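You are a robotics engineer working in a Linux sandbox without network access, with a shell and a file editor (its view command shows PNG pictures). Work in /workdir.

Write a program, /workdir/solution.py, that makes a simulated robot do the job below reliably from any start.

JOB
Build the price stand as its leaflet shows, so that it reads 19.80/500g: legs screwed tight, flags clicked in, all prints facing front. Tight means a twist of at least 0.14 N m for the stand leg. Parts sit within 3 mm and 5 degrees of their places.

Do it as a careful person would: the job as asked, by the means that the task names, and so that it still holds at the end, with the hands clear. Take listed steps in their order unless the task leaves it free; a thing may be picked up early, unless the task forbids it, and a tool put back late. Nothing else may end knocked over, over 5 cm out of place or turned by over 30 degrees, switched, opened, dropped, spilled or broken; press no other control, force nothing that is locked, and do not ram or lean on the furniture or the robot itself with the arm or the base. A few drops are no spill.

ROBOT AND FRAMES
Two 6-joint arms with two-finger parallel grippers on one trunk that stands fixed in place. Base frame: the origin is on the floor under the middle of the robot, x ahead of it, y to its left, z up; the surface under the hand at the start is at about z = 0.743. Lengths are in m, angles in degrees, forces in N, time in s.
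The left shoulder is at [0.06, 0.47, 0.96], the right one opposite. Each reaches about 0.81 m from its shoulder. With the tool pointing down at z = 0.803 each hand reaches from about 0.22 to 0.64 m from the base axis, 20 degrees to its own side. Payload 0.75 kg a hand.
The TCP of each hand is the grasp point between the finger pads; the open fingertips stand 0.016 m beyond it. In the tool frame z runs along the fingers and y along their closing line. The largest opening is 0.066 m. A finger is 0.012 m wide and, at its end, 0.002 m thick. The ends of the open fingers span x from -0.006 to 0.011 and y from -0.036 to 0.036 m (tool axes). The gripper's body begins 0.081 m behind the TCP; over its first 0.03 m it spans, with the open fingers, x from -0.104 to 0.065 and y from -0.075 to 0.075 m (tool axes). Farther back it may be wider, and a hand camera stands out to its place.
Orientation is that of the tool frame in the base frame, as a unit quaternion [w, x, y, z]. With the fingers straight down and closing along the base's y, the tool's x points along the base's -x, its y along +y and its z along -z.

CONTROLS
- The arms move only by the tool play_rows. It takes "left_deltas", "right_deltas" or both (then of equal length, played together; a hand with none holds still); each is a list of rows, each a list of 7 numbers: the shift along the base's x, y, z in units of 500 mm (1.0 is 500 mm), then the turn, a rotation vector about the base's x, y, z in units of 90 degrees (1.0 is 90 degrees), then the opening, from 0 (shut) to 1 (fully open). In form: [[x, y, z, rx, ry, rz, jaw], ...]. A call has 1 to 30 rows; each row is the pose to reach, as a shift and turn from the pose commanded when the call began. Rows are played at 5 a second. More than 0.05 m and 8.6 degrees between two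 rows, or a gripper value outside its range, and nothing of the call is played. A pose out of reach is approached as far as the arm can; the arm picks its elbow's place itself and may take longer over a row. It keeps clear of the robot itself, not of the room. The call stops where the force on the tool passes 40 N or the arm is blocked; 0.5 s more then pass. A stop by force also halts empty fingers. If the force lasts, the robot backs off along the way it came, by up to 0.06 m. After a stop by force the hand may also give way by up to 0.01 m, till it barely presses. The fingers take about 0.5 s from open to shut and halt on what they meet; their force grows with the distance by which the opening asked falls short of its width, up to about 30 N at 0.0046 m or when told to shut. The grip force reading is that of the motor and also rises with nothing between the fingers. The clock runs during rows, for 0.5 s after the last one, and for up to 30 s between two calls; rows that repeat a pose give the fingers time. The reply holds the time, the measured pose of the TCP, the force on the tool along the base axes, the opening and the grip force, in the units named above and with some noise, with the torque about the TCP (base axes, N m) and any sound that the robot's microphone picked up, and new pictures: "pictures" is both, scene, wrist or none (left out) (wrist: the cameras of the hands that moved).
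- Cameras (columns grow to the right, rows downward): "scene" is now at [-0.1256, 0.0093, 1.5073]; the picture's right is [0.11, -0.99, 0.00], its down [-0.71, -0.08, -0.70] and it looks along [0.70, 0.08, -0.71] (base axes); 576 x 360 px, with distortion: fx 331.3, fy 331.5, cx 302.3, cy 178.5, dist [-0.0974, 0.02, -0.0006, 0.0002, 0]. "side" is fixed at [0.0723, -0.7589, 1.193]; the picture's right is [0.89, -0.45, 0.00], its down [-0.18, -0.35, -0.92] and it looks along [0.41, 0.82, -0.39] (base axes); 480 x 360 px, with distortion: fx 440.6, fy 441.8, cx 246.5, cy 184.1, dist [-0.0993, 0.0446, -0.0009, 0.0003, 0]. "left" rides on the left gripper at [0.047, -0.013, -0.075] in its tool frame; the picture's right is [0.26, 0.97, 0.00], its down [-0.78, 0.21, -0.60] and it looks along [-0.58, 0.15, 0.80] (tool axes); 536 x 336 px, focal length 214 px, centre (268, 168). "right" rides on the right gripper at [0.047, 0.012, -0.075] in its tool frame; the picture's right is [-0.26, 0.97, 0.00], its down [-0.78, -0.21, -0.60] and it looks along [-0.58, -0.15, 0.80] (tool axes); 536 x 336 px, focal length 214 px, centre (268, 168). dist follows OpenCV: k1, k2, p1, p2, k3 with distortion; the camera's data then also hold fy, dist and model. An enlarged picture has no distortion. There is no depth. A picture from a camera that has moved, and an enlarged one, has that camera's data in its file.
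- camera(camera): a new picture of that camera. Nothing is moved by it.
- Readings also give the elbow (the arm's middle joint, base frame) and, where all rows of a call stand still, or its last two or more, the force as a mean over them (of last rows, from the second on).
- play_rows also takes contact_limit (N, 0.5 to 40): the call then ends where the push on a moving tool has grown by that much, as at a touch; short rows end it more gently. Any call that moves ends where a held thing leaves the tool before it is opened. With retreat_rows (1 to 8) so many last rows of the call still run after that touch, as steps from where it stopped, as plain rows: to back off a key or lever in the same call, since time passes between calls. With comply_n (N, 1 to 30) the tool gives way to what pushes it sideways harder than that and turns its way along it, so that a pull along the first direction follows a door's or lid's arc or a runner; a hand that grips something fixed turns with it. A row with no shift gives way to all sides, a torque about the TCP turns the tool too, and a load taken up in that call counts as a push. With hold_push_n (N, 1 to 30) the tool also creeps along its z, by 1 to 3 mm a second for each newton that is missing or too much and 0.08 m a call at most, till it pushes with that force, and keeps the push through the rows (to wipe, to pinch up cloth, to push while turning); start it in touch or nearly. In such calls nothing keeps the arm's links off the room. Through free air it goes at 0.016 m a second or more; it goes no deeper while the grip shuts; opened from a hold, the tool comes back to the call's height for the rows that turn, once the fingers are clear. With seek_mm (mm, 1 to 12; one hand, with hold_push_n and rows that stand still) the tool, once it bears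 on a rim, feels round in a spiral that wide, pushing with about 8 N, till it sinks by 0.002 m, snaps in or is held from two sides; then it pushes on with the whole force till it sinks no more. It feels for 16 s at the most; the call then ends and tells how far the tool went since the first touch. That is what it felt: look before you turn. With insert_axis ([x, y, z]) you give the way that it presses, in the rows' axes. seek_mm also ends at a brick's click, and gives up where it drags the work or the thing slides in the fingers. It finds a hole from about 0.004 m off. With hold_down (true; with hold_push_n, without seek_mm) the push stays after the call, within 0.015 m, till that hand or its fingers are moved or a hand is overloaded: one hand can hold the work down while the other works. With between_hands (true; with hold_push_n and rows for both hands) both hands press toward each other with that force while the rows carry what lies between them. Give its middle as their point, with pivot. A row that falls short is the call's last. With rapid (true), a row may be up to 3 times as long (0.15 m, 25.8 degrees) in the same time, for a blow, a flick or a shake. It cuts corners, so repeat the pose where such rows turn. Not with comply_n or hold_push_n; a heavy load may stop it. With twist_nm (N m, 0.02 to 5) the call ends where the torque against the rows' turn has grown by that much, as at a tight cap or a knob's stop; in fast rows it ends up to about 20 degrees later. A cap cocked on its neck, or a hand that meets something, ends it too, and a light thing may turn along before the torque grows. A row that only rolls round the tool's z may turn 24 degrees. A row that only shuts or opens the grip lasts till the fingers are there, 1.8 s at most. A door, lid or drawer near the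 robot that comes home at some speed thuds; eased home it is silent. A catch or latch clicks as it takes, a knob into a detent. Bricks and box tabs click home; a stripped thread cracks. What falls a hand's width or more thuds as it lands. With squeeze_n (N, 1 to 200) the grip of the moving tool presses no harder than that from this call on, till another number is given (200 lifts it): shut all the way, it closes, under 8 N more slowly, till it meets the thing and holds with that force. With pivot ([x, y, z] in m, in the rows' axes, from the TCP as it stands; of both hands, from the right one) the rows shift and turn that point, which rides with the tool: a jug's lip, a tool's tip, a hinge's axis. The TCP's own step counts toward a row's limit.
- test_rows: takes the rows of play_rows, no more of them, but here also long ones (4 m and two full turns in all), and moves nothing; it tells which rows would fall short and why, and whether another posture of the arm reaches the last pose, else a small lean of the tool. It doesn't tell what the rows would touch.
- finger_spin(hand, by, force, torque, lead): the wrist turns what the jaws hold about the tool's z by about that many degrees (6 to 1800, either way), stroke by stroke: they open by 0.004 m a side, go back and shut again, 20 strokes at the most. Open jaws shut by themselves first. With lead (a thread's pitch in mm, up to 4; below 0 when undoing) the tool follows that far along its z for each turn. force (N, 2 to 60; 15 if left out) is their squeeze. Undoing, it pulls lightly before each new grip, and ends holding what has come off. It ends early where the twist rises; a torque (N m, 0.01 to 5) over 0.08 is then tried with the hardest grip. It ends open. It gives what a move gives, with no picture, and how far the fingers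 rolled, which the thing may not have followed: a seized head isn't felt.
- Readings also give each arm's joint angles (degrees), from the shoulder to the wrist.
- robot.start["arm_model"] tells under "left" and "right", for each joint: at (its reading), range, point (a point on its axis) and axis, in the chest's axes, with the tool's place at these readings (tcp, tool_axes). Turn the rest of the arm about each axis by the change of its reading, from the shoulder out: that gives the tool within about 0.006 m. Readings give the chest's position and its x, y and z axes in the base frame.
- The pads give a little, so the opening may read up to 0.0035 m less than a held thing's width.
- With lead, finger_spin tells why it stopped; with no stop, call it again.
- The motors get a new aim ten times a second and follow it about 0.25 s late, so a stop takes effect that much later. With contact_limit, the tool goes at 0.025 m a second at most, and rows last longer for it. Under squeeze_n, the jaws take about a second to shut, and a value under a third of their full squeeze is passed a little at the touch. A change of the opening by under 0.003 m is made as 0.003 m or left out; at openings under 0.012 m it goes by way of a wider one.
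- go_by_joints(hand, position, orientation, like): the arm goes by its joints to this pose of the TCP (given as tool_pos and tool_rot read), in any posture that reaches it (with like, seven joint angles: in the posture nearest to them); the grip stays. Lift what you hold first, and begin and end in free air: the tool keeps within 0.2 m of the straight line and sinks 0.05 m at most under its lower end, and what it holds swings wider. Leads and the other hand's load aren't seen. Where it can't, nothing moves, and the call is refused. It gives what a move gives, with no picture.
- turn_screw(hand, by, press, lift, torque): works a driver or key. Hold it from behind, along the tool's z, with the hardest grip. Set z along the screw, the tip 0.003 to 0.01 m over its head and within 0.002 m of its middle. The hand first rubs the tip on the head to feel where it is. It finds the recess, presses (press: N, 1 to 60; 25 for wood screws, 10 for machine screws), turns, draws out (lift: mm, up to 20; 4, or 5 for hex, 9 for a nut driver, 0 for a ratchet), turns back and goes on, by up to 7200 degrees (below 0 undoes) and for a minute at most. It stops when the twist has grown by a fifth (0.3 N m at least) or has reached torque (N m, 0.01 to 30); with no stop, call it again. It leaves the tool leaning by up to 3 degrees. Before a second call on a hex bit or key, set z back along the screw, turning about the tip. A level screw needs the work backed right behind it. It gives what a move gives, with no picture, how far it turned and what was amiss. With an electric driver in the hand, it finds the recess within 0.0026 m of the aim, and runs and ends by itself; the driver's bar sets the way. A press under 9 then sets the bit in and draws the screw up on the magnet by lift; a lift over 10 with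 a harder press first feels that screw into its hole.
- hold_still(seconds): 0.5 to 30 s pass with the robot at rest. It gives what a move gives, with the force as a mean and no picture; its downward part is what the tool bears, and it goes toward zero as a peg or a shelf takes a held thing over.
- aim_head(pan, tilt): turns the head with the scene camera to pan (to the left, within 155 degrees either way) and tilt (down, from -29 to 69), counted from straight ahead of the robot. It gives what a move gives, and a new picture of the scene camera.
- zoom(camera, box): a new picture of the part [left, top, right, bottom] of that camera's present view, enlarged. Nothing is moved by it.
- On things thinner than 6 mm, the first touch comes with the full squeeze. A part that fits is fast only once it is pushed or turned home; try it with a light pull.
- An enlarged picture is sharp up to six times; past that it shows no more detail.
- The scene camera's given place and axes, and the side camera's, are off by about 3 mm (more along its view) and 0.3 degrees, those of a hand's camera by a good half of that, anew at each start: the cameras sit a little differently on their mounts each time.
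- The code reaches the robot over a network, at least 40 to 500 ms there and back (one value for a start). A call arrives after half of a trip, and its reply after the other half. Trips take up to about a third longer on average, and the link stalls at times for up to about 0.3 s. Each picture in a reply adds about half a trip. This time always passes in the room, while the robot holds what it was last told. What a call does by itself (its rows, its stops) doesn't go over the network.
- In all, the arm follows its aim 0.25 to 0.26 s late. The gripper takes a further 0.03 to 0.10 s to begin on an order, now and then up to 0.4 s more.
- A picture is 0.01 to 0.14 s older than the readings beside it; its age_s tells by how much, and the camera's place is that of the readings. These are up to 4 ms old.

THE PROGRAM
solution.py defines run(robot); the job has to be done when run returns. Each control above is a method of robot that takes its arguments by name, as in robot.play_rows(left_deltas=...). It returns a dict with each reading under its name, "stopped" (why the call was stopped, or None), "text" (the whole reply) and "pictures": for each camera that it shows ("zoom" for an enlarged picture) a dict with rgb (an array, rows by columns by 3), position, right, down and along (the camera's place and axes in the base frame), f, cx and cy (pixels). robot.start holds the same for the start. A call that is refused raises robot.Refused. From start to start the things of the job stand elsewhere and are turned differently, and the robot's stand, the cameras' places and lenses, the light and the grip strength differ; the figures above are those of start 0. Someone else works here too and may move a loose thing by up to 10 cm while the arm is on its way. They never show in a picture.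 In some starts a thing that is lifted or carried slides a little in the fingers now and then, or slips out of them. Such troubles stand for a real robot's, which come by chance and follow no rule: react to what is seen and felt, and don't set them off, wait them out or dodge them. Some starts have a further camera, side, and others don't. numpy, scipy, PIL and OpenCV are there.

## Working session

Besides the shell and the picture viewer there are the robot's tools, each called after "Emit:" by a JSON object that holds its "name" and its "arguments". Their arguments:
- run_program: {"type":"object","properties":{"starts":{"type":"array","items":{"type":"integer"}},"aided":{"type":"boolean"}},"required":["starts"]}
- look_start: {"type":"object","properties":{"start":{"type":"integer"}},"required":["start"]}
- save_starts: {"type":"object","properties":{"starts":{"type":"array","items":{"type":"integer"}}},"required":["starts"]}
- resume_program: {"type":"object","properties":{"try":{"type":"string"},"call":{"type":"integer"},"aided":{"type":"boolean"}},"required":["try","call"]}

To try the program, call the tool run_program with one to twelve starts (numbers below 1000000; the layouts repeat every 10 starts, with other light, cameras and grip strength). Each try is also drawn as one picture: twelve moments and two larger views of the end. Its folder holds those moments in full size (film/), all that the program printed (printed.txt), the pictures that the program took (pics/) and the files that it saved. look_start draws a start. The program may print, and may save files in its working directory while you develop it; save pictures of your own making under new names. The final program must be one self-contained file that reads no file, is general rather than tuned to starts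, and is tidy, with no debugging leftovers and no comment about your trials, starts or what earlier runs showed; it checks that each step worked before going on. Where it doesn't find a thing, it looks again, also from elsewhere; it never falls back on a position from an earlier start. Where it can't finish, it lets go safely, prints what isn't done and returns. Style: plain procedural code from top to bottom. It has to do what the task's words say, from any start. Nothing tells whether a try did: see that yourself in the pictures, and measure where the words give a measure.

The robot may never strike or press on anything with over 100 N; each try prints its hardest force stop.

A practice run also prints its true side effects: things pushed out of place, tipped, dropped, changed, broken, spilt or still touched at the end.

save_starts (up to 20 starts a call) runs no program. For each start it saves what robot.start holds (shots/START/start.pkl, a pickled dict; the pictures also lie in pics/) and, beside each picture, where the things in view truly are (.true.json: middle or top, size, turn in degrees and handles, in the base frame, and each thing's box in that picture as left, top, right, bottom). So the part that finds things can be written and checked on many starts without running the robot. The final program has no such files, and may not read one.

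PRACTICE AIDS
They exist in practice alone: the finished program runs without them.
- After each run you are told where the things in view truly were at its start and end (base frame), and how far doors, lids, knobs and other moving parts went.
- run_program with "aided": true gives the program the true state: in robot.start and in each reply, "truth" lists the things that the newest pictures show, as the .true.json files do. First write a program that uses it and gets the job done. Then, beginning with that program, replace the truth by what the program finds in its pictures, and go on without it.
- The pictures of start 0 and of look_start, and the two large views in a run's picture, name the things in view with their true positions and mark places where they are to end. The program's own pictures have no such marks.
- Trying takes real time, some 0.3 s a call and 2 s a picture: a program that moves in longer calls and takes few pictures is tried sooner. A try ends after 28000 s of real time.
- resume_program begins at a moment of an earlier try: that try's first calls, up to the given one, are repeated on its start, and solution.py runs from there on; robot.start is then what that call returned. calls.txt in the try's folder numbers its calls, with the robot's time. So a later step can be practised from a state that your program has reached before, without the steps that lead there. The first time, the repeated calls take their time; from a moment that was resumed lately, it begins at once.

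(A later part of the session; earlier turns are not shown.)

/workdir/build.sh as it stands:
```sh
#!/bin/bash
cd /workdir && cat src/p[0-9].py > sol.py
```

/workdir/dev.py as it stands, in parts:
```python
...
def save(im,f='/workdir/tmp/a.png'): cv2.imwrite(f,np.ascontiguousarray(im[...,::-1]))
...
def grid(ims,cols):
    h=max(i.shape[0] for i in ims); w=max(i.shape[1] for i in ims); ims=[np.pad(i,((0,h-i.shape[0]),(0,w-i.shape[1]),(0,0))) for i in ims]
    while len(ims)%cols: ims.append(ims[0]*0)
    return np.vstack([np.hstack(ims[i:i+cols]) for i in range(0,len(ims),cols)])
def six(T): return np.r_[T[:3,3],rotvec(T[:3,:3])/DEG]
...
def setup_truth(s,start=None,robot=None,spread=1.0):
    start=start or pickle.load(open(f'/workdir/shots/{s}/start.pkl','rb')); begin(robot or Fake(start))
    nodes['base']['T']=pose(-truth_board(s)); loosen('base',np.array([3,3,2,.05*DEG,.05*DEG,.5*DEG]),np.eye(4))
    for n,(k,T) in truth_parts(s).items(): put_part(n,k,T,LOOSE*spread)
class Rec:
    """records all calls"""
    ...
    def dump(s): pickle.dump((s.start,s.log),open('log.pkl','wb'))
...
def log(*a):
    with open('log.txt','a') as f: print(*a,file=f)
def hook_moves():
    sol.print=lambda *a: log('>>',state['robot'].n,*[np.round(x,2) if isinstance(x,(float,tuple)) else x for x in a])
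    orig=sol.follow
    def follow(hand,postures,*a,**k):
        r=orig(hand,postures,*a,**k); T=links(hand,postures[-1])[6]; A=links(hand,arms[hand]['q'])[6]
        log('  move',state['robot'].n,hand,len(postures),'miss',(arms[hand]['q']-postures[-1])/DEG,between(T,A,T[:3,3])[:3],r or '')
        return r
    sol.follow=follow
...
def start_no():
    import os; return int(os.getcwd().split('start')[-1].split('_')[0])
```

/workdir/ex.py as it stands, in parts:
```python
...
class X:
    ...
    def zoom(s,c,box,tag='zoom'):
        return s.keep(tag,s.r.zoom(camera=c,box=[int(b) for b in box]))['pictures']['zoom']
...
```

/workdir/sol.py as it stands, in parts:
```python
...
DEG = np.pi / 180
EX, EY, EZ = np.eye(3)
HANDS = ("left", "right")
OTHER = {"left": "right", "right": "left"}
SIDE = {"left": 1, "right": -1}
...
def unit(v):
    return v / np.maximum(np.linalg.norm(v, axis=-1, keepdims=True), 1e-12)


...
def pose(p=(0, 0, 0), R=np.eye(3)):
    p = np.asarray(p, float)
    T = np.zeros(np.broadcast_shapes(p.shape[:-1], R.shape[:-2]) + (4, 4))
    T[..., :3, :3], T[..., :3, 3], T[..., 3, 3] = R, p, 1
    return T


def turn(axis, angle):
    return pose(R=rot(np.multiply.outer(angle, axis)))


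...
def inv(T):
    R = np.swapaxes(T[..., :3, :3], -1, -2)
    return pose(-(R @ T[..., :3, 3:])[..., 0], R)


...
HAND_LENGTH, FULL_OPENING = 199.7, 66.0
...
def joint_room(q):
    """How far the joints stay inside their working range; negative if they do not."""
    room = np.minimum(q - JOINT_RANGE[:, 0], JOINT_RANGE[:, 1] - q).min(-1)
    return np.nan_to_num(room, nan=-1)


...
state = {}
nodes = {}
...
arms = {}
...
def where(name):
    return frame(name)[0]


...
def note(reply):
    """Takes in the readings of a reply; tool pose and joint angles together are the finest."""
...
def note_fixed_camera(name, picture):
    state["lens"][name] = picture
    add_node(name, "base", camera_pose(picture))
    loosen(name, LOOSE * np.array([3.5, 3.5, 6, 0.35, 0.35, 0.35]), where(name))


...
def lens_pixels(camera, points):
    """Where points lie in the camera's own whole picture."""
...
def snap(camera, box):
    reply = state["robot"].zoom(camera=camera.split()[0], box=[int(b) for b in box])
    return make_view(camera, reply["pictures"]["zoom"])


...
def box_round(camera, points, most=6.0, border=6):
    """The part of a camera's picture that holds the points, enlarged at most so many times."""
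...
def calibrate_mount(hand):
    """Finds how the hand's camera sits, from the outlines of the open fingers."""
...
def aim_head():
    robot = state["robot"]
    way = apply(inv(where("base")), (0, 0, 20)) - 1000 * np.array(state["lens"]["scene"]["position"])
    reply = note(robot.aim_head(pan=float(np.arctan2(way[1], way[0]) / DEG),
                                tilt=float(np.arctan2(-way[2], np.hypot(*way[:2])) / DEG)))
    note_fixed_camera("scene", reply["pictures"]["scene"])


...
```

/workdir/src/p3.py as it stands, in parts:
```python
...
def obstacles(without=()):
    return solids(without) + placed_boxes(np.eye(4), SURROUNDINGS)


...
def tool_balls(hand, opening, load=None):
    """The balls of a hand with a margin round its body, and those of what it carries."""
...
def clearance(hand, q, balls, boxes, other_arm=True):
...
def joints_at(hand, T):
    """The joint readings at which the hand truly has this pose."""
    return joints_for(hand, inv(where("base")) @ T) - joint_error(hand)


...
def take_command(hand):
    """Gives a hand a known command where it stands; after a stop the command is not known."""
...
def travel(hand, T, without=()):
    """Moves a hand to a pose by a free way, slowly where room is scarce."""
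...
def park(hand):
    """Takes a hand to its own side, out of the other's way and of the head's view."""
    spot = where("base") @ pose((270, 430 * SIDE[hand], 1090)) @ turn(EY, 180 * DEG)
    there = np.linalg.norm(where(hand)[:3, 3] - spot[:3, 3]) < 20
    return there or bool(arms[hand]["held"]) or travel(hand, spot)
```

```bash
cd /workdir
cat > src/p5.py <<'E'


# ---------------------------------------------------------------------------- finding things

def look_from(point, directions, distance):
    """Takes a free hand's camera to a view of a point from one of the directions."""
    options, boxes = [], obstacles()
    for hand in HANDS:
        for k, direction in enumerate(unit(np.array(directions, float))):
            across = unit(np.cross(direction, (0.3, 1, 0.1)))
            eye = pose(point + distance * direction, np.c_[across, np.cross(across, direction), -direction])
            tools = eye @ turn(EZ, np.arange(0, 360, 15) * DEG) @ inv(nodes[hand + " camera"]["T"])
            q = joints_at(hand, tools)
            fine = joint_room(q) > 3 * DEG
            if fine.any() and not arms[hand]["held"]:
                room = clearance(hand, q[fine], tool_balls(hand, FULL_OPENING), boxes, False)
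                cost = k + np.abs(q[fine] - arms[hand]["q"]).sum(1) / 8 - SIDE[hand] * point[1] / 200
                options += [(c, hand, T) for c, T, r in zip(cost, tools[fine], room) if r > 20]
    for _, hand, T in sorted(options, key=lambda option: option[0])[:4]:
        park(OTHER[hand])
        if travel(hand, T):
            return hand + " camera"
    return None
E
mkdir -p data; cat > solution.py <<'E'
import sys; sys.path.insert(0,'/workdir')
from dev import *
def mosaic(rec,cam,boxes):
    out=[]
    for b in boxes:
        p=rec.robot.zoom(camera=cam.split()[0],box=[int(x) for x in b])['pictures']['zoom']
        p=dict(p); p['rgb']=cv2.imencode('.png',p['rgb'])[1]; p['box']=b; out.append(p)
    return out
def run(robot):
    s=start_no(); rec=Rec(robot); setup_truth(s,robot.start,rec); hook_moves()
    note_fixed_camera('scene',robot.start['pictures']['scene'])
    D=dict(start=robot.start,mount={},shots=[])
    for h in HANDS:
        D['mount'][h]=mosaic(rec,h+' camera',[(0,0,536,336)]); take_command(h); calibrate_mount(h)
    for h in HANDS: park(h)
    way=np.array([450,0,750])-1000*np.array(state['lens']['scene']['position'])
    reply=note(rec.aim_head(pan=float(np.arctan2(way[1],way[0])/DEG),tilt=float(np.arctan2(-way[2],np.hypot(*way[:2]))/DEG)))
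    note_fixed_camera('scene',reply['pictures']['scene']); D['aim']=reply
    px=lens_pixels('scene',np.array([(x,y,z) for x in(-230,240) for y in(-350,350) for z in(0,130)],float)); lo,hi=np.clip(px.min(0),0,999),np.minimum(px.max(0),(576,360))
    boxes=[(0,0,576,360)]+[(x,y,x+96,y+60) for x in np.linspace(lo[0],hi[0]-96,int((hi[0]-lo[0])/92)+1).round() for y in np.linspace(lo[1],hi[1]-60,int((hi[1]-lo[1])/57)+1).round()]
    D['shots'].append(('scene',reply,mosaic(rec,'scene',boxes)))
    for p,dirs in (((0,200,0),[(0,0,1),(-0.3,0.3,1)]),((0,-200,0),[(0,0,1),(-0.3,-0.3,1)]),((190,0,0),[(0.1,0,1),(0,0.3,1),(0,-0.3,1),(-0.1,0.5,1),(-0.1,-0.5,1)])):
        cam=look_from(np.array(p,float),dirs,330); log(p,cam,cam and six(where(cam)))
        if cam:
            boxes=[(0,0,536,336)]+[(x,y,x+134,y+84) for x in(70,201,332) for y in(10,91,172)]
            D['shots'].append((cam,{k:v for k,v in state['reply'].items()},mosaic(rec,cam,boxes)))
    pickle.dump(D,open('/workdir/data/s%d.pkl'%s,'wb'))
E
./build.sh
```

```text
(no output)
```

Emit:
{"name": "run_program", "arguments": {"starts": [30,31,32,33,34,35,36,37,38,39]}}

```text
start 30: the program ran to its end; ended at 30 s after 54 calls; force stops 0; side effects: none; picture: runs/016_start30/film.png
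truly, at the start (base frame, m): tile rail middle [0.535, -0.01, 0.768], turned -90.0 degrees; yuan tile middle [0.656, -0.183, 0.748], turned -71.0 degrees; number one tile middle [0.309, -0.016, 0.779], turned 176.0 degrees; number nine tile middle [0.382, -0.298, 0.771], turned -136.0 degrees; point tile middle [0.571, -0.235, 0.78], turned -90.0 degrees; number eight tile middle [0.599, 0.136, 0.779], turned -174.0 degrees; number zero tile middle [0.625, -0.064, 0.771], turned -108.0 degrees; weight tile middle [0.455, 0.215, 0.78], turned -90.0 degrees; red name card middle [0.595, -0.01, 0.814], turned -90.0 degrees; stand leg middle [0.354, 0.127, 0.762], turned -173.0 degrees; stand leg middle [0.355, -0.165, 0.782], turned -90.0 degrees; orange star flag middle [0.33, 0.05, 0.832], turned -90.0 degrees; green round flag middle [0.33, -0.07, 0.831], turned -90.0 degrees; number three tile middle [0.397, 0.215, 0.78], turned -90.0 degrees; stand foot middle [0.43, -0.01, 0.763], turned -90.0 degrees; parts board middle [0.455, -0.01, 0.756], turned -90.0 degrees
truly, at the end (base frame, m): tile rail middle [0.535, -0.01, 0.768], turned -90.0 degrees; yuan tile middle [0.656, -0.183, 0.748], turned -71.0 degrees; number one tile middle [0.309, -0.016, 0.779], turned 176.0 degrees; number nine tile middle [0.382, -0.298, 0.771], turned -136.0 degrees; point tile middle [0.571, -0.235, 0.78], turned -90.0 degrees; number eight tile middle [0.599, 0.136, 0.779], turned -174.0 degrees; number zero tile middle [0.625, -0.064, 0.771], turned -108.0 degrees; weight tile middle [0.455, 0.215, 0.78], turned -90.0 degrees; red name card middle [0.595, -0.01, 0.814], turned -90.0 degrees; stand leg middle [0.354, 0.127, 0.762], turned -173.0 degrees; stand leg middle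 [0.355, -0.165, 0.782], turned -90.0 degrees; orange star flag middle [0.33, 0.05, 0.832], turned -90.0 degrees; green round flag middle [0.33, -0.07, 0.831], turned -90.0 degrees; number seven tile middle [0.571, 0.215, 0.78], turned -90.0 degrees; price stand leaflet middle [0.808, 0.011, 0.873], turned -92.0 degrees; parts board middle [0.455, -0.01, 0.756], turned -90.0 degrees

start 31: the program ran to its end; ended at 48 s after 57 calls; force stops 0; side effects: none; picture: runs/016_start31/film.png
truly, at the start (base frame, m): tile rail middle [0.535, -0.01, 0.768], turned -90.0 degrees; yuan tile middle [0.414, -0.189, 0.779], turned 123.0 degrees; number one tile middle [0.659, 0.212, 0.748], turned -84.0 degrees; number nine tile middle [0.527, -0.188, 0.779], turned -118.0 degrees; point tile middle [0.571, -0.235, 0.78], turned -90.0 degrees; number eight tile middle [0.471, 0.266, 0.771], turned -22.0 degrees; number zero tile middle [0.308, -0.139, 0.779], turned -67.0 degrees; weight tile middle [0.455, 0.215, 0.78], turned -90.0 degrees; red name card middle [0.595, -0.01, 0.814], turned -90.0 degrees; stand leg middle [0.359, 0.123, 0.762], turned -84.0 degrees; stand leg middle [0.369, -0.157, 0.762], turned -70.0 degrees; orange star flag middle [0.33, 0.05, 0.832], turned -90.0 degrees; green round flag middle [0.33, -0.07, 0.831], turned -90.0 degrees; number three tile middle [0.397, 0.215, 0.78], turned -90.0 degrees; stand foot middle [0.43, -0.01, 0.763], turned -90.0 degrees; parts board middle [0.455, -0.01, 0.756], turned -90.0 degrees
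truly, at the end (base frame, m): tile rail middle [0.535, -0.01, 0.768], turned -90.0 degrees; yuan tile middle [0.414, -0.189, 0.779], turned 123.0 degrees; number one tile middle [0.659, 0.212, 0.748], turned -84.0 degrees; number nine tile middle [0.527, -0.188, 0.779], turned -118.0 degrees; point tile middle [0.571, -0.235, 0.78], turned -90.0 degrees; number eight tile middle [0.471, 0.266, 0.771], turned -22.0 degrees; number zero tile middle [0.308, -0.139, 0.779], turned -67.0 degrees; weight tile middle [0.455, 0.215, 0.78], turned -90.0 degrees; red name card middle [0.595, -0.01, 0.814], turned -90.0 degrees; stand leg middle [0.359, 0.123, 0.762], turned -84.0 degrees; stand leg middle [0.369, -0.157, 0.762], turned -70.0 degrees; orange star flag middle [0.33, 0.05, 0.832], turned -90.0 degrees; green round flag middle [0.33, -0.07, 0.831], turned -90.0 degrees; number seven tile middle [0.571, 0.215, 0.78], turned -90.0 degrees; price stand leaflet middle [0.801, -0.061, 0.873], turned -91.0 degrees; parts board middle [0.455, -0.01, 0.756], turned -90.0 degrees

start 32: the program ran to its end; ended at 48 s after 55 calls; force stops 0; side effects: none; picture: runs/016_start32/film.png
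truly, at the start (base frame, m): tile rail middle [0.535, 0.04, 0.768], turned -90.0 degrees; yuan tile middle [0.403, -0.245, 0.771], turned 63.0 degrees; number one tile middle [0.583, 0.203, 0.779], turned -119.0 degrees; number nine tile middle [0.417, -0.125, 0.779], turned -20.0 degrees; point tile middle [0.571, -0.185, 0.78], turned -90.0 degrees; number eight tile middle [0.279, -0.034, 0.768], turned 90.0 degrees; number zero tile middle [0.473, -0.24, 0.771], turned -164.0 degrees; weight tile middle [0.455, 0.265, 0.78], turned -90.0 degrees; red name card middle [0.595, 0.04, 0.814], turned -90.0 degrees; stand leg middle [0.329, 0.177, 0.762], turned -153.0 degrees; stand leg middle [0.344, -0.127, 0.762], turned -84.0 degrees; orange star flag middle [0.33, 0.1, 0.832], turned -90.0 degrees; green round flag middle [0.33, -0.02, 0.831], turned -90.0 degrees; number five tile middle [0.339, -0.185, 0.78], turned -90.0 degrees; clear divider middle [0.39, -0.31, 0.79], turned 0.0 degrees; stand foot middle [0.43, 0.04, 0.763], turned -90.0 degrees
truly, at the end (base frame, m): tile rail middle [0.535, 0.04, 0.768], turned -90.0 degrees; yuan tile middle [0.403, -0.245, 0.771], turned 63.0 degrees; number one tile middle [0.583, 0.203, 0.779], turned -119.0 degrees; number nine tile middle [0.417, -0.125, 0.779], turned -20.0 degrees; point tile middle [0.571, -0.185, 0.78], turned -90.0 degrees; number eight tile middle [0.279, -0.034, 0.768], turned 90.0 degrees; number zero tile middle [0.473, -0.24, 0.771], turned -164.0 degrees; weight tile middle [0.455, 0.265, 0.78], turned -90.0 degrees; red name card middle [0.595, 0.04, 0.814], turned -90.0 degrees; stand leg middle [0.329, 0.177, 0.762], turned -153.0 degrees; stand leg middle [0.344, -0.127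, 0.762], turned -84.0 degrees; orange star flag middle [0.33, 0.1, 0.832], turned -90.0 degrees; green round flag middle [0.33, -0.02, 0.831], turned -90.0 degrees; price stand leaflet middle [0.807, 0.064, 0.873], turned -92.0 degrees; number seven tile middle [0.571, 0.265, 0.78], turned -90.0 degrees; parts board middle [0.455, 0.04, 0.756], turned -90.0 degrees

start 33: the program ran to its end; ended at 42 s after 57 calls; force stops 0; side effects: none; picture: runs/016_start33/film.png
truly, at the start (base frame, m): tile rail middle [0.535, -0.01, 0.768], turned -90.0 degrees; yuan tile middle [0.529, -0.32, 0.764], turned 161.0 degrees; number one tile middle [0.36, 0.278, 0.771], turned -127.0 degrees; number nine tile middle [0.303, -0.171, 0.779], turned 91.0 degrees; point tile middle [0.571, -0.235, 0.78], turned -90.0 degrees; number eight tile middle [0.251, 0.133, 0.745], turned 91.0 degrees; number zero tile middle [0.657, -0.208, 0.748], turned -79.0 degrees; weight tile middle [0.455, 0.215, 0.78], turned -90.0 degrees; red name card middle [0.595, -0.01, 0.814], turned -90.0 degrees; stand leg middle [0.355, 0.145, 0.782], turned -90.0 degrees; stand leg middle [0.355, -0.165, 0.782], turned -90.0 degrees; orange star flag middle [0.33, 0.05, 0.832], turned -90.0 degrees; green round flag middle [0.33, -0.07, 0.831], turned -90.0 degrees; number five tile middle [0.339, -0.235, 0.78], turned -90.0 degrees; number three tile middle [0.397, 0.215, 0.78], turned -90.0 degrees; stand foot middle [0.43, -0.01, 0.763], turned -90.0 degrees
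truly, at the end (base frame, m): tile rail middle [0.535, -0.01, 0.768], turned -90.0 degrees; yuan tile middle [0.529, -0.32, 0.764], turned 161.0 degrees; number one tile middle [0.36, 0.278, 0.771], turned -127.0 degrees; number nine tile middle [0.303, -0.171, 0.779], turned 91.0 degrees; point tile middle [0.571, -0.235, 0.78], turned -90.0 degrees; number eight tile middle [0.251, 0.133, 0.745], turned 91.0 degrees; number zero tile middle [0.657, -0.208, 0.748], turned -79.0 degrees; weight tile middle [0.455, 0.215, 0.78], turned -90.0 degrees; red name card middle [0.595, -0.01, 0.814], turned -90.0 degrees; stand leg middle [0.355, 0.145, 0.782], turned -90.0 degrees; stand leg middle [0.355, -0.165, 0.782], turned -90.0 degrees; orange star flag middle [0.33, 0.05, 0.832], turned -90.0 degrees; green round flag middle [0.33, -0.07, 0.831], turned -90.0 degrees; number seven tile middle [0.571, 0.215, 0.78], turned -90.0 degrees; price stand leaflet middle [0.818, 0.033, 0.873], turned -93.0 degrees; parts board middle [0.455, -0.01, 0.756], turned -90.0 degrees

start 34: the program ran to its end; ended at 36 s after 58 calls; force stops 0; side effects: none; picture: runs/016_start34/film.png
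truly, at the start (base frame, m): tile rail middle [0.535, 0.09, 0.768], turned -90.0 degrees; yuan tile middle [0.446, -0.072, 0.779], turned 141.0 degrees; number one tile middle [0.486, 0.245, 0.779], turned 69.0 degrees; number nine tile middle [0.603, -0.225, 0.761], turned -165.0 degrees; point tile middle [0.571, -0.135, 0.78], turned -90.0 degrees; number eight tile middle [0.371, 0.37, 0.771], turned -50.0 degrees; number zero tile middle [0.376, -0.051, 0.779], turned -173.0 degrees; weight tile middle [0.455, 0.315, 0.78], turned -90.0 degrees; red name card middle [0.595, 0.09, 0.814], turned -90.0 degrees; stand leg middle [0.355, 0.245, 0.782], turned -90.0 degrees; stand leg middle [0.373, -0.084, 0.763], turned -20.0 degrees; orange star flag middle [0.33, 0.15, 0.832], turned -90.0 degrees; green round flag middle [0.33, 0.03, 0.831], turned -90.0 degrees; number three tile middle [0.397, 0.315, 0.78], turned -90.0 degrees; number five tile middle [0.339, -0.135, 0.78], turned -90.0 degrees; number seven tile middle [0.571, 0.315, 0.78], turned -90.0 degrees
truly, at the end (base frame, m): tile rail middle [0.535, 0.09, 0.768], turned -90.0 degrees; yuan tile middle [0.446, -0.072, 0.779], turned 141.0 degrees; number one tile middle [0.486, 0.245, 0.779], turned 69.0 degrees; number nine tile middle [0.603, -0.225, 0.761], turned -165.0 degrees; point tile middle [0.571, -0.135, 0.78], turned -90.0 degrees; number eight tile middle [0.371, 0.37, 0.771], turned -50.0 degrees; number zero tile middle [0.376, -0.051, 0.779], turned -173.0 degrees; weight tile middle [0.455, 0.315, 0.78], turned -90.0 degrees; red name card middle [0.595, 0.09, 0.814], turned -90.0 degrees; stand leg middle [0.355, 0.245, 0.782], turned -90.0 degrees; stand leg middle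 [0.373, -0.084, 0.763], turned -20.0 degrees; orange star flag middle [0.33, 0.15, 0.832], turned -90.0 degrees; green round flag middle [0.33, 0.03, 0.831], turned -90.0 degrees; price stand leaflet middle [0.813, 0.115, 0.873], turned -92.0 degrees; number seven tile middle [0.571, 0.315, 0.78], turned -90.0 degrees; parts board middle [0.455, 0.09, 0.756], turned -90.0 degrees

start 35: the program ran to its end; ended at 50 s after 53 calls; force stops 0; side effects: none; picture: runs/016_start35/film.png
truly, at the start (base frame, m): tile rail middle [0.535, -0.11, 0.768], turned -90.0 degrees; yuan tile middle [0.504, -0.387, 0.771], turned -22.0 degrees; number one tile middle [0.578, 0.021, 0.779], turned 71.0 degrees; number nine tile middle [0.4, -0.419, 0.76], turned 14.0 degrees; point tile middle [0.571, -0.335, 0.78], turned -90.0 degrees; number eight tile middle [0.434, 0.053, 0.779], turned -72.0 degrees; number zero tile middle [0.431, -0.256, 0.779], turned 119.0 degrees; weight tile middle [0.455, 0.115, 0.78], turned -90.0 degrees; red name card middle [0.595, -0.11, 0.814], turned -90.0 degrees; stand leg middle [0.353, 0.032, 0.762], turned 161.0 degrees; stand leg middle [0.355, -0.265, 0.782], turned -90.0 degrees; orange star flag middle [0.33, -0.05, 0.832], turned -90.0 degrees; green round flag middle [0.33, -0.17, 0.831], turned -90.0 degrees; number three tile middle [0.397, 0.115, 0.78], turned -90.0 degrees; stand foot middle [0.43, -0.11, 0.763], turned -90.0 degrees; clear divider middle [0.39, -0.46, 0.79], turned 0.0 degrees
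truly, at the end (base frame, m): tile rail middle [0.535, -0.11, 0.768], turned -90.0 degrees; yuan tile middle [0.504, -0.387, 0.771], turned -22.0 degrees; number one tile middle [0.578, 0.021, 0.779], turned 71.0 degrees; number nine tile middle [0.4, -0.419, 0.76], turned 14.0 degrees; point tile middle [0.571, -0.335, 0.78], turned -90.0 degrees; number eight tile middle [0.434, 0.053, 0.779], turned -72.0 degrees; number zero tile middle [0.431, -0.256, 0.779], turned 119.0 degrees; weight tile middle [0.455, 0.115, 0.78], turned -90.0 degrees; red name card middle [0.595, -0.11, 0.814], turned -90.0 degrees; stand leg middle [0.353, 0.032, 0.762], turned 161.0 degrees; stand leg middle [0.355, -0.265, 0.782], turned -90.0 degrees; orange star flag middle [0.33, -0.05, 0.832], turned -90.0 degrees; green round flag middle [0.33, -0.17, 0.831], turned -90.0 degrees; price stand leaflet middle [0.829, -0.109, 0.873], turned -90.0 degrees; parts board middle [0.455, -0.11, 0.756], turned -90.0 degrees; stand foot middle [0.43, -0.11, 0.763], turned -90.0 degrees

start 36: the program ran to its end; ended at 38 s after 57 calls; force stops 0; side effects: none; picture: runs/016_start36/film.png
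truly, at the start (base frame, m): tile rail middle [0.535, -0.01, 0.768], turned -90.0 degrees; yuan tile middle [0.311, -0.184, 0.779], turned 46.0 degrees; number one tile middle [0.604, 0.117, 0.779], turned -179.0 degrees; number nine tile middle [0.328, -0.117, 0.779], turned -4.0 degrees; point tile middle [0.571, -0.235, 0.78], turned -90.0 degrees; number eight tile middle [0.298, 0.256, 0.771], turned 52.0 degrees; number zero tile middle [0.63, -0.329, 0.745], turned 5.0 degrees; weight tile middle [0.455, 0.215, 0.78], turned -90.0 degrees; red name card middle [0.595, -0.01, 0.814], turned -90.0 degrees; stand leg middle [0.366, 0.143, 0.762], turned -135.0 degrees; stand leg middle [0.355, -0.165, 0.782], turned -90.0 degrees; orange star flag middle [0.33, 0.05, 0.832], turned -90.0 degrees; green round flag middle [0.33, -0.07, 0.831], turned -90.0 degrees; number five tile middle [0.339, -0.235, 0.78], turned -90.0 degrees; number three tile middle [0.397, 0.215, 0.78], turned -90.0 degrees; clear divider middle [0.39, -0.36, 0.79], turned 0.0 degrees
truly, at the end (base frame, m): tile rail middle [0.535, -0.01, 0.768], turned -90.0 degrees; yuan tile middle [0.311, -0.184, 0.779], turned 46.0 degrees; number one tile middle [0.604, 0.117, 0.779], turned -179.0 degrees; number nine tile middle [0.328, -0.117, 0.779], turned -4.0 degrees; point tile middle [0.571, -0.235, 0.78], turned -90.0 degrees; number eight tile middle [0.298, 0.256, 0.771], turned 52.0 degrees; number zero tile middle [0.63, -0.329, 0.745], turned 5.0 degrees; weight tile middle [0.455, 0.215, 0.78], turned -90.0 degrees; red name card middle [0.595, -0.01, 0.814], turned -90.0 degrees; stand leg middle [0.366, 0.143, 0.762], turned -135.0 degrees; stand leg middle [0.355, -0.165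, 0.782], turned -90.0 degrees; orange star flag middle [0.33, 0.05, 0.832], turned -90.0 degrees; green round flag middle [0.33, -0.07, 0.831], turned -90.0 degrees; number seven tile middle [0.571, 0.215, 0.78], turned -90.0 degrees; price stand leaflet middle [0.811, 0.063, 0.873], turned -86.0 degrees; parts board middle [0.455, -0.01, 0.756], turned -90.0 degrees

start 37: the program ran to its end; ended at 69 s after 54 calls; force stops 0; side effects: none; picture: runs/016_start37/film.png
truly, at the start (base frame, m): tile rail middle [0.561, -0.051, 0.769], turned -91.0 degrees; yuan tile middle [0.475, -0.328, 0.771], turned 34.0 degrees; number one tile middle [0.612, 0.135, 0.78], turned 32.0 degrees; number nine tile middle [0.348, -0.069, 0.779], turned 88.0 degrees; point tile middle [0.621, -0.265, 0.781], turned -90.0 degrees; number eight tile middle [0.5, 0.132, 0.779], turned -10.0 degrees; number zero tile middle [0.588, -0.336, 0.771], turned 17.0 degrees; weight tile middle [0.505, 0.185, 0.78], turned -90.0 degrees; red name card middle [0.645, -0.04, 0.815], turned -90.0 degrees; stand leg middle [0.393, 0.122, 0.762], turned 94.0 degrees; stand leg middle [0.405, -0.195, 0.783], turned -90.0 degrees; orange star flag middle [0.38, 0.02, 0.833], turned -90.0 degrees; green round flag middle [0.38, -0.1, 0.831], turned -90.0 degrees; number three tile middle [0.447, 0.185, 0.78], turned -90.0 degrees; stand foot middle [0.48, -0.04, 0.763], turned -90.0 degrees; parts board middle [0.505, -0.04, 0.756], turned -90.0 degrees
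truly, at the end (base frame, m): tile rail middle [0.561, -0.051, 0.769], turned -91.0 degrees; yuan tile middle [0.475, -0.328, 0.771], turned 34.0 degrees; number one tile middle [0.612, 0.135, 0.78], turned 32.0 degrees; number nine tile middle [0.348, -0.069, 0.779], turned 88.0 degrees; point tile middle [0.621, -0.265, 0.781], turned -90.0 degrees; number eight tile middle [0.5, 0.132, 0.779], turned -10.0 degrees; number zero tile middle [0.588, -0.336, 0.771], turned 17.0 degrees; weight tile middle [0.505, 0.185, 0.78], turned -90.0 degrees; red name card middle [0.645, -0.04, 0.815], turned -90.0 degrees; stand leg middle [0.393, 0.122, 0.762], turned 94.0 degrees; stand leg middle [0.405, -0.195, 0.783], turned -90.0 degrees; orange star flag middle [0.38, 0.02, 0.833], turned -90.0 degrees; green round flag middle [0.38, -0.1, 0.831], turned -90.0 degrees; number seven tile middle [0.621, 0.185, 0.781], turned -90.0 degrees; price stand leaflet middle [0.853, 0.009, 0.873], turned -88.0 degrees; parts board middle [0.505, -0.04, 0.756], turned -90.0 degrees

start 38: the program ran to its end; ended at 30 s after 57 calls; force stops 0; side effects: none; picture: runs/016_start38/film.png
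truly, at the start (base frame, m): tile rail middle [0.582, 0.061, 0.768], turned 91.0 degrees; yuan tile middle [0.491, -0.185, 0.771], turned 48.0 degrees; number one tile middle [0.607, 0.268, 0.779], turned 5.0 degrees; number nine tile middle [0.417, 0.006, 0.779], turned 101.0 degrees; point tile middle [0.621, -0.135, 0.78], turned -90.0 degrees; number eight tile middle [0.348, 0.299, 0.779], turned 85.0 degrees; number zero tile middle [0.566, -0.208, 0.757], turned -120.0 degrees; weight tile middle [0.505, 0.315, 0.78], turned -90.0 degrees; red name card middle [0.645, 0.09, 0.814], turned -90.0 degrees; stand leg middle [0.404, 0.262, 0.762], turned -72.0 degrees; stand leg middle [0.405, -0.065, 0.782], turned -90.0 degrees; orange star flag middle [0.38, 0.15, 0.832], turned -90.0 degrees; green round flag middle [0.38, 0.03, 0.831], turned -90.0 degrees; number five tile middle [0.389, -0.135, 0.78], turned -90.0 degrees; number three tile middle [0.447, 0.315, 0.78], turned -90.0 degrees; clear divider middle [0.44, -0.26, 0.79], turned 0.0 degrees
truly, at the end (base frame, m): tile rail middle [0.582, 0.061, 0.768], turned 91.0 degrees; yuan tile middle [0.491, -0.185, 0.771], turned 48.0 degrees; number one tile middle [0.607, 0.268, 0.779], turned 5.0 degrees; number nine tile middle [0.417, 0.006, 0.779], turned 101.0 degrees; point tile middle [0.621, -0.135, 0.78], turned -90.0 degrees; number eight tile middle [0.348, 0.299, 0.779], turned 85.0 degrees; number zero tile middle [0.566, -0.208, 0.757], turned -120.0 degrees; weight tile middle [0.505, 0.315, 0.78], turned -90.0 degrees; red name card middle [0.645, 0.09, 0.814], turned -90.0 degrees; stand leg middle [0.404, 0.262, 0.762], turned -72.0 degrees; stand leg middle [0.405, -0.065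, 0.782], turned -90.0 degrees; orange star flag middle [0.38, 0.15, 0.832], turned -90.0 degrees; green round flag middle [0.38, 0.03, 0.831], turned -90.0 degrees; number seven tile middle [0.621, 0.315, 0.78], turned -90.0 degrees; price stand leaflet middle [0.858, 0.131, 0.873], turned -90.0 degrees; parts board middle [0.505, 0.09, 0.756], turned -90.0 degrees

start 39: the program ran to its end; ended at 47 s after 58 calls; force stops 0; side effects: none; picture: runs/016_start39/film.png
truly, at the start (base frame, m): tile rail middle [0.535, 0.09, 0.768], turned -90.0 degrees; yuan tile middle [0.307, -0.115, 0.779], turned 69.0 degrees; number one tile middle [0.455, 0.262, 0.779], turned 42.0 degrees; number nine tile middle [0.298, -0.036, 0.779], turned 128.0 degrees; point tile middle [0.571, -0.135, 0.78], turned -90.0 degrees; number eight tile middle [0.535, 0.269, 0.779], turned 121.0 degrees; number zero tile middle [0.302, -0.159, 0.779], turned -99.0 degrees; weight tile middle [0.455, 0.315, 0.78], turned -90.0 degrees; red name card middle [0.595, 0.09, 0.814], turned -90.0 degrees; stand leg middle [0.354, 0.252, 0.762], turned -87.0 degrees; stand leg middle [0.378, -0.076, 0.764], turned 22.0 degrees; orange star flag middle [0.33, 0.15, 0.832], turned -90.0 degrees; green round flag middle [0.33, 0.03, 0.831], turned -90.0 degrees; number five tile middle [0.339, -0.135, 0.78], turned -90.0 degrees; number three tile middle [0.397, 0.315, 0.78], turned -90.0 degrees; clear divider middle [0.39, -0.26, 0.79], turned 0.0 degrees
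truly, at the end (base frame, m): tile rail middle [0.535, 0.09, 0.768], turned -90.0 degrees; yuan tile middle [0.307, -0.115, 0.779], turned 69.0 degrees; number one tile middle [0.455, 0.262, 0.779], turned 42.0 degrees; number nine tile middle [0.298, -0.036, 0.779], turned 128.0 degrees; point tile middle [0.571, -0.135, 0.78], turned -90.0 degrees; number eight tile middle [0.535, 0.269, 0.779], turned 121.0 degrees; number zero tile middle [0.302, -0.159, 0.779], turned -99.0 degrees; weight tile middle [0.455, 0.315, 0.78], turned -90.0 degrees; red name card middle [0.595, 0.09, 0.814], turned -90.0 degrees; stand leg middle [0.354, 0.252, 0.762], turned -87.0 degrees; stand leg middle [0.378, -0.076, 0.764], turned 22.0 degrees; orange star flag middle [0.33, 0.15, 0.832], turned -90.0 degrees; green round flag middle [0.33, 0.03, 0.831], turned -90.0 degrees; price stand leaflet middle [0.824, 0.12, 0.873], turned -89.0 degrees; number seven tile middle [0.571, 0.315, 0.78], turned -90.0 degrees; parts board middle [0.455, 0.09, 0.756], turned -90.0 degrees
```

```bash
cd /workdir
cat > emu.py <<'E'
from dev import *
def dec(p):
    if p['rgb'].ndim!=3: p['rgb']=cv2.imdecode(p['rgb'],1)
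    return p
class Emu:
    """replays the recorded survey pictures"""
    def __init__(s,n):
        s.D=pickle.load(open('/workdir/data/s%d.pkl'%n,'rb')); s.start=s.D['start']; s.n=0; s.cur={h:s.D['mount'][h] for h in HANDS}; s.Refused=ValueError
    def goto(s,k):
        cam,reply,pics=s.D['shots'][k]; s.cur[cam.split()[0]]=pics; note(reply); return cam
    def aim_head(s,**kw): s.cur['scene']=s.D['shots'][0][2]; return s.D['aim']
    def zoom(s,camera,box):
        s.n+=1; pics=[dec(p) for p in s.cur[camera]]; lens=state['lens'][camera if camera=='scene' else camera+' camera']
        h,w=lens['rgb'].shape[:2]; z=min(w/(box[2]-box[0]),h/(box[3]-box[1])); f=lens['f']*z
        c=(np.array([box[0]+box[2],box[1]+box[3]])/2-(lens['cx'],lens['cy']))/lens['f']; u=c.copy(); k1,k2=lens.get('dist',(0,0))[:2]
        for _ in range(5): r2=u@u; u=c/(1+k1*r2+k2*r2*r2)
        cx,cy=w/2-f*u[0],h/2-f*u[1]; out=np.zeros((h,w,3),np.uint8)
        for p in pics:
            k=f/p['f']; src=p['rgb'] if k>0.7 else cv2.GaussianBlur(p['rgb'],(0,0),0.45/k)
            M=np.array([[k,0,cx-0.5-k*(p['cx']-0.5)],[0,k,cy-0.5-k*(p['cy']-0.5)]])
            im=cv2.warpAffine(src,M,(w,h),flags=cv2.INTER_CUBIC,borderMode=cv2.BORDER_REPLICATE); m=cv2.warpAffine(np.ones(src.shape[:2],np.uint8),M,(w,h),flags=0)>0
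            out[m]=im[m]
        return dict(pictures=dict(zoom=dict(rgb=out,f=f,cx=cx,cy=cy)))
E
cat > tmp/t4.py <<'E'
from emu import *
ims=[]
for s in range(30,40):
    e=Emu(s); setup_truth(s,e.start,e); note_fixed_camera('scene',e.aim_head()['pictures']['scene']); e.goto(0)
    print(s,[c for c,_,_ in e.D['shots']],[len(p) for _,_,p in e.D['shots']], round(state['lens']['scene']['f']))
    v=snap('scene',box_round('scene',np.array([(x,y,0) for x in(-220,240) for y in(-340,340)],float))); ims.append(v['rgb'])
    if s in(30,35):
        e.goto(len(e.D['shots'])-1); ims.append(snap(e.D['shots'][-1][0],(0,0,536,336))['rgb'])
save(grid(ims,3))
E
./py tmp/t4.py
```

```text
30 ['scene', 'left camera', 'right camera', 'left camera'] [10, 10, 10, 10] 284
31 ['scene', 'left camera', 'right camera', 'left camera'] [13, 10, 10, 10] 335
32 ['scene', 'left camera', 'right camera', 'left camera'] [10, 10, 10, 10] 283
33 ['scene', 'left camera', 'right camera', 'left camera'] [13, 10, 10, 10] 309
34 ['scene', 'left camera', 'right camera', 'left camera'] [13, 10, 10, 10] 324
35 ['scene', 'left camera', 'right camera', 'right camera'] [10, 10, 10, 10] 259
36 ['scene', 'left camera', 'right camera', 'left camera'] [13, 10, 10, 10] 293
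37 ['scene', 'left camera', 'right camera', 'left camera'] [10, 10, 10, 10] 292
38 ['scene', 'left camera', 'right camera', 'left camera'] [13, 10, 10, 10] 312
39 ['scene', 'left camera', 'right camera', 'left camera'] [13, 10, 10, 10] 312
```

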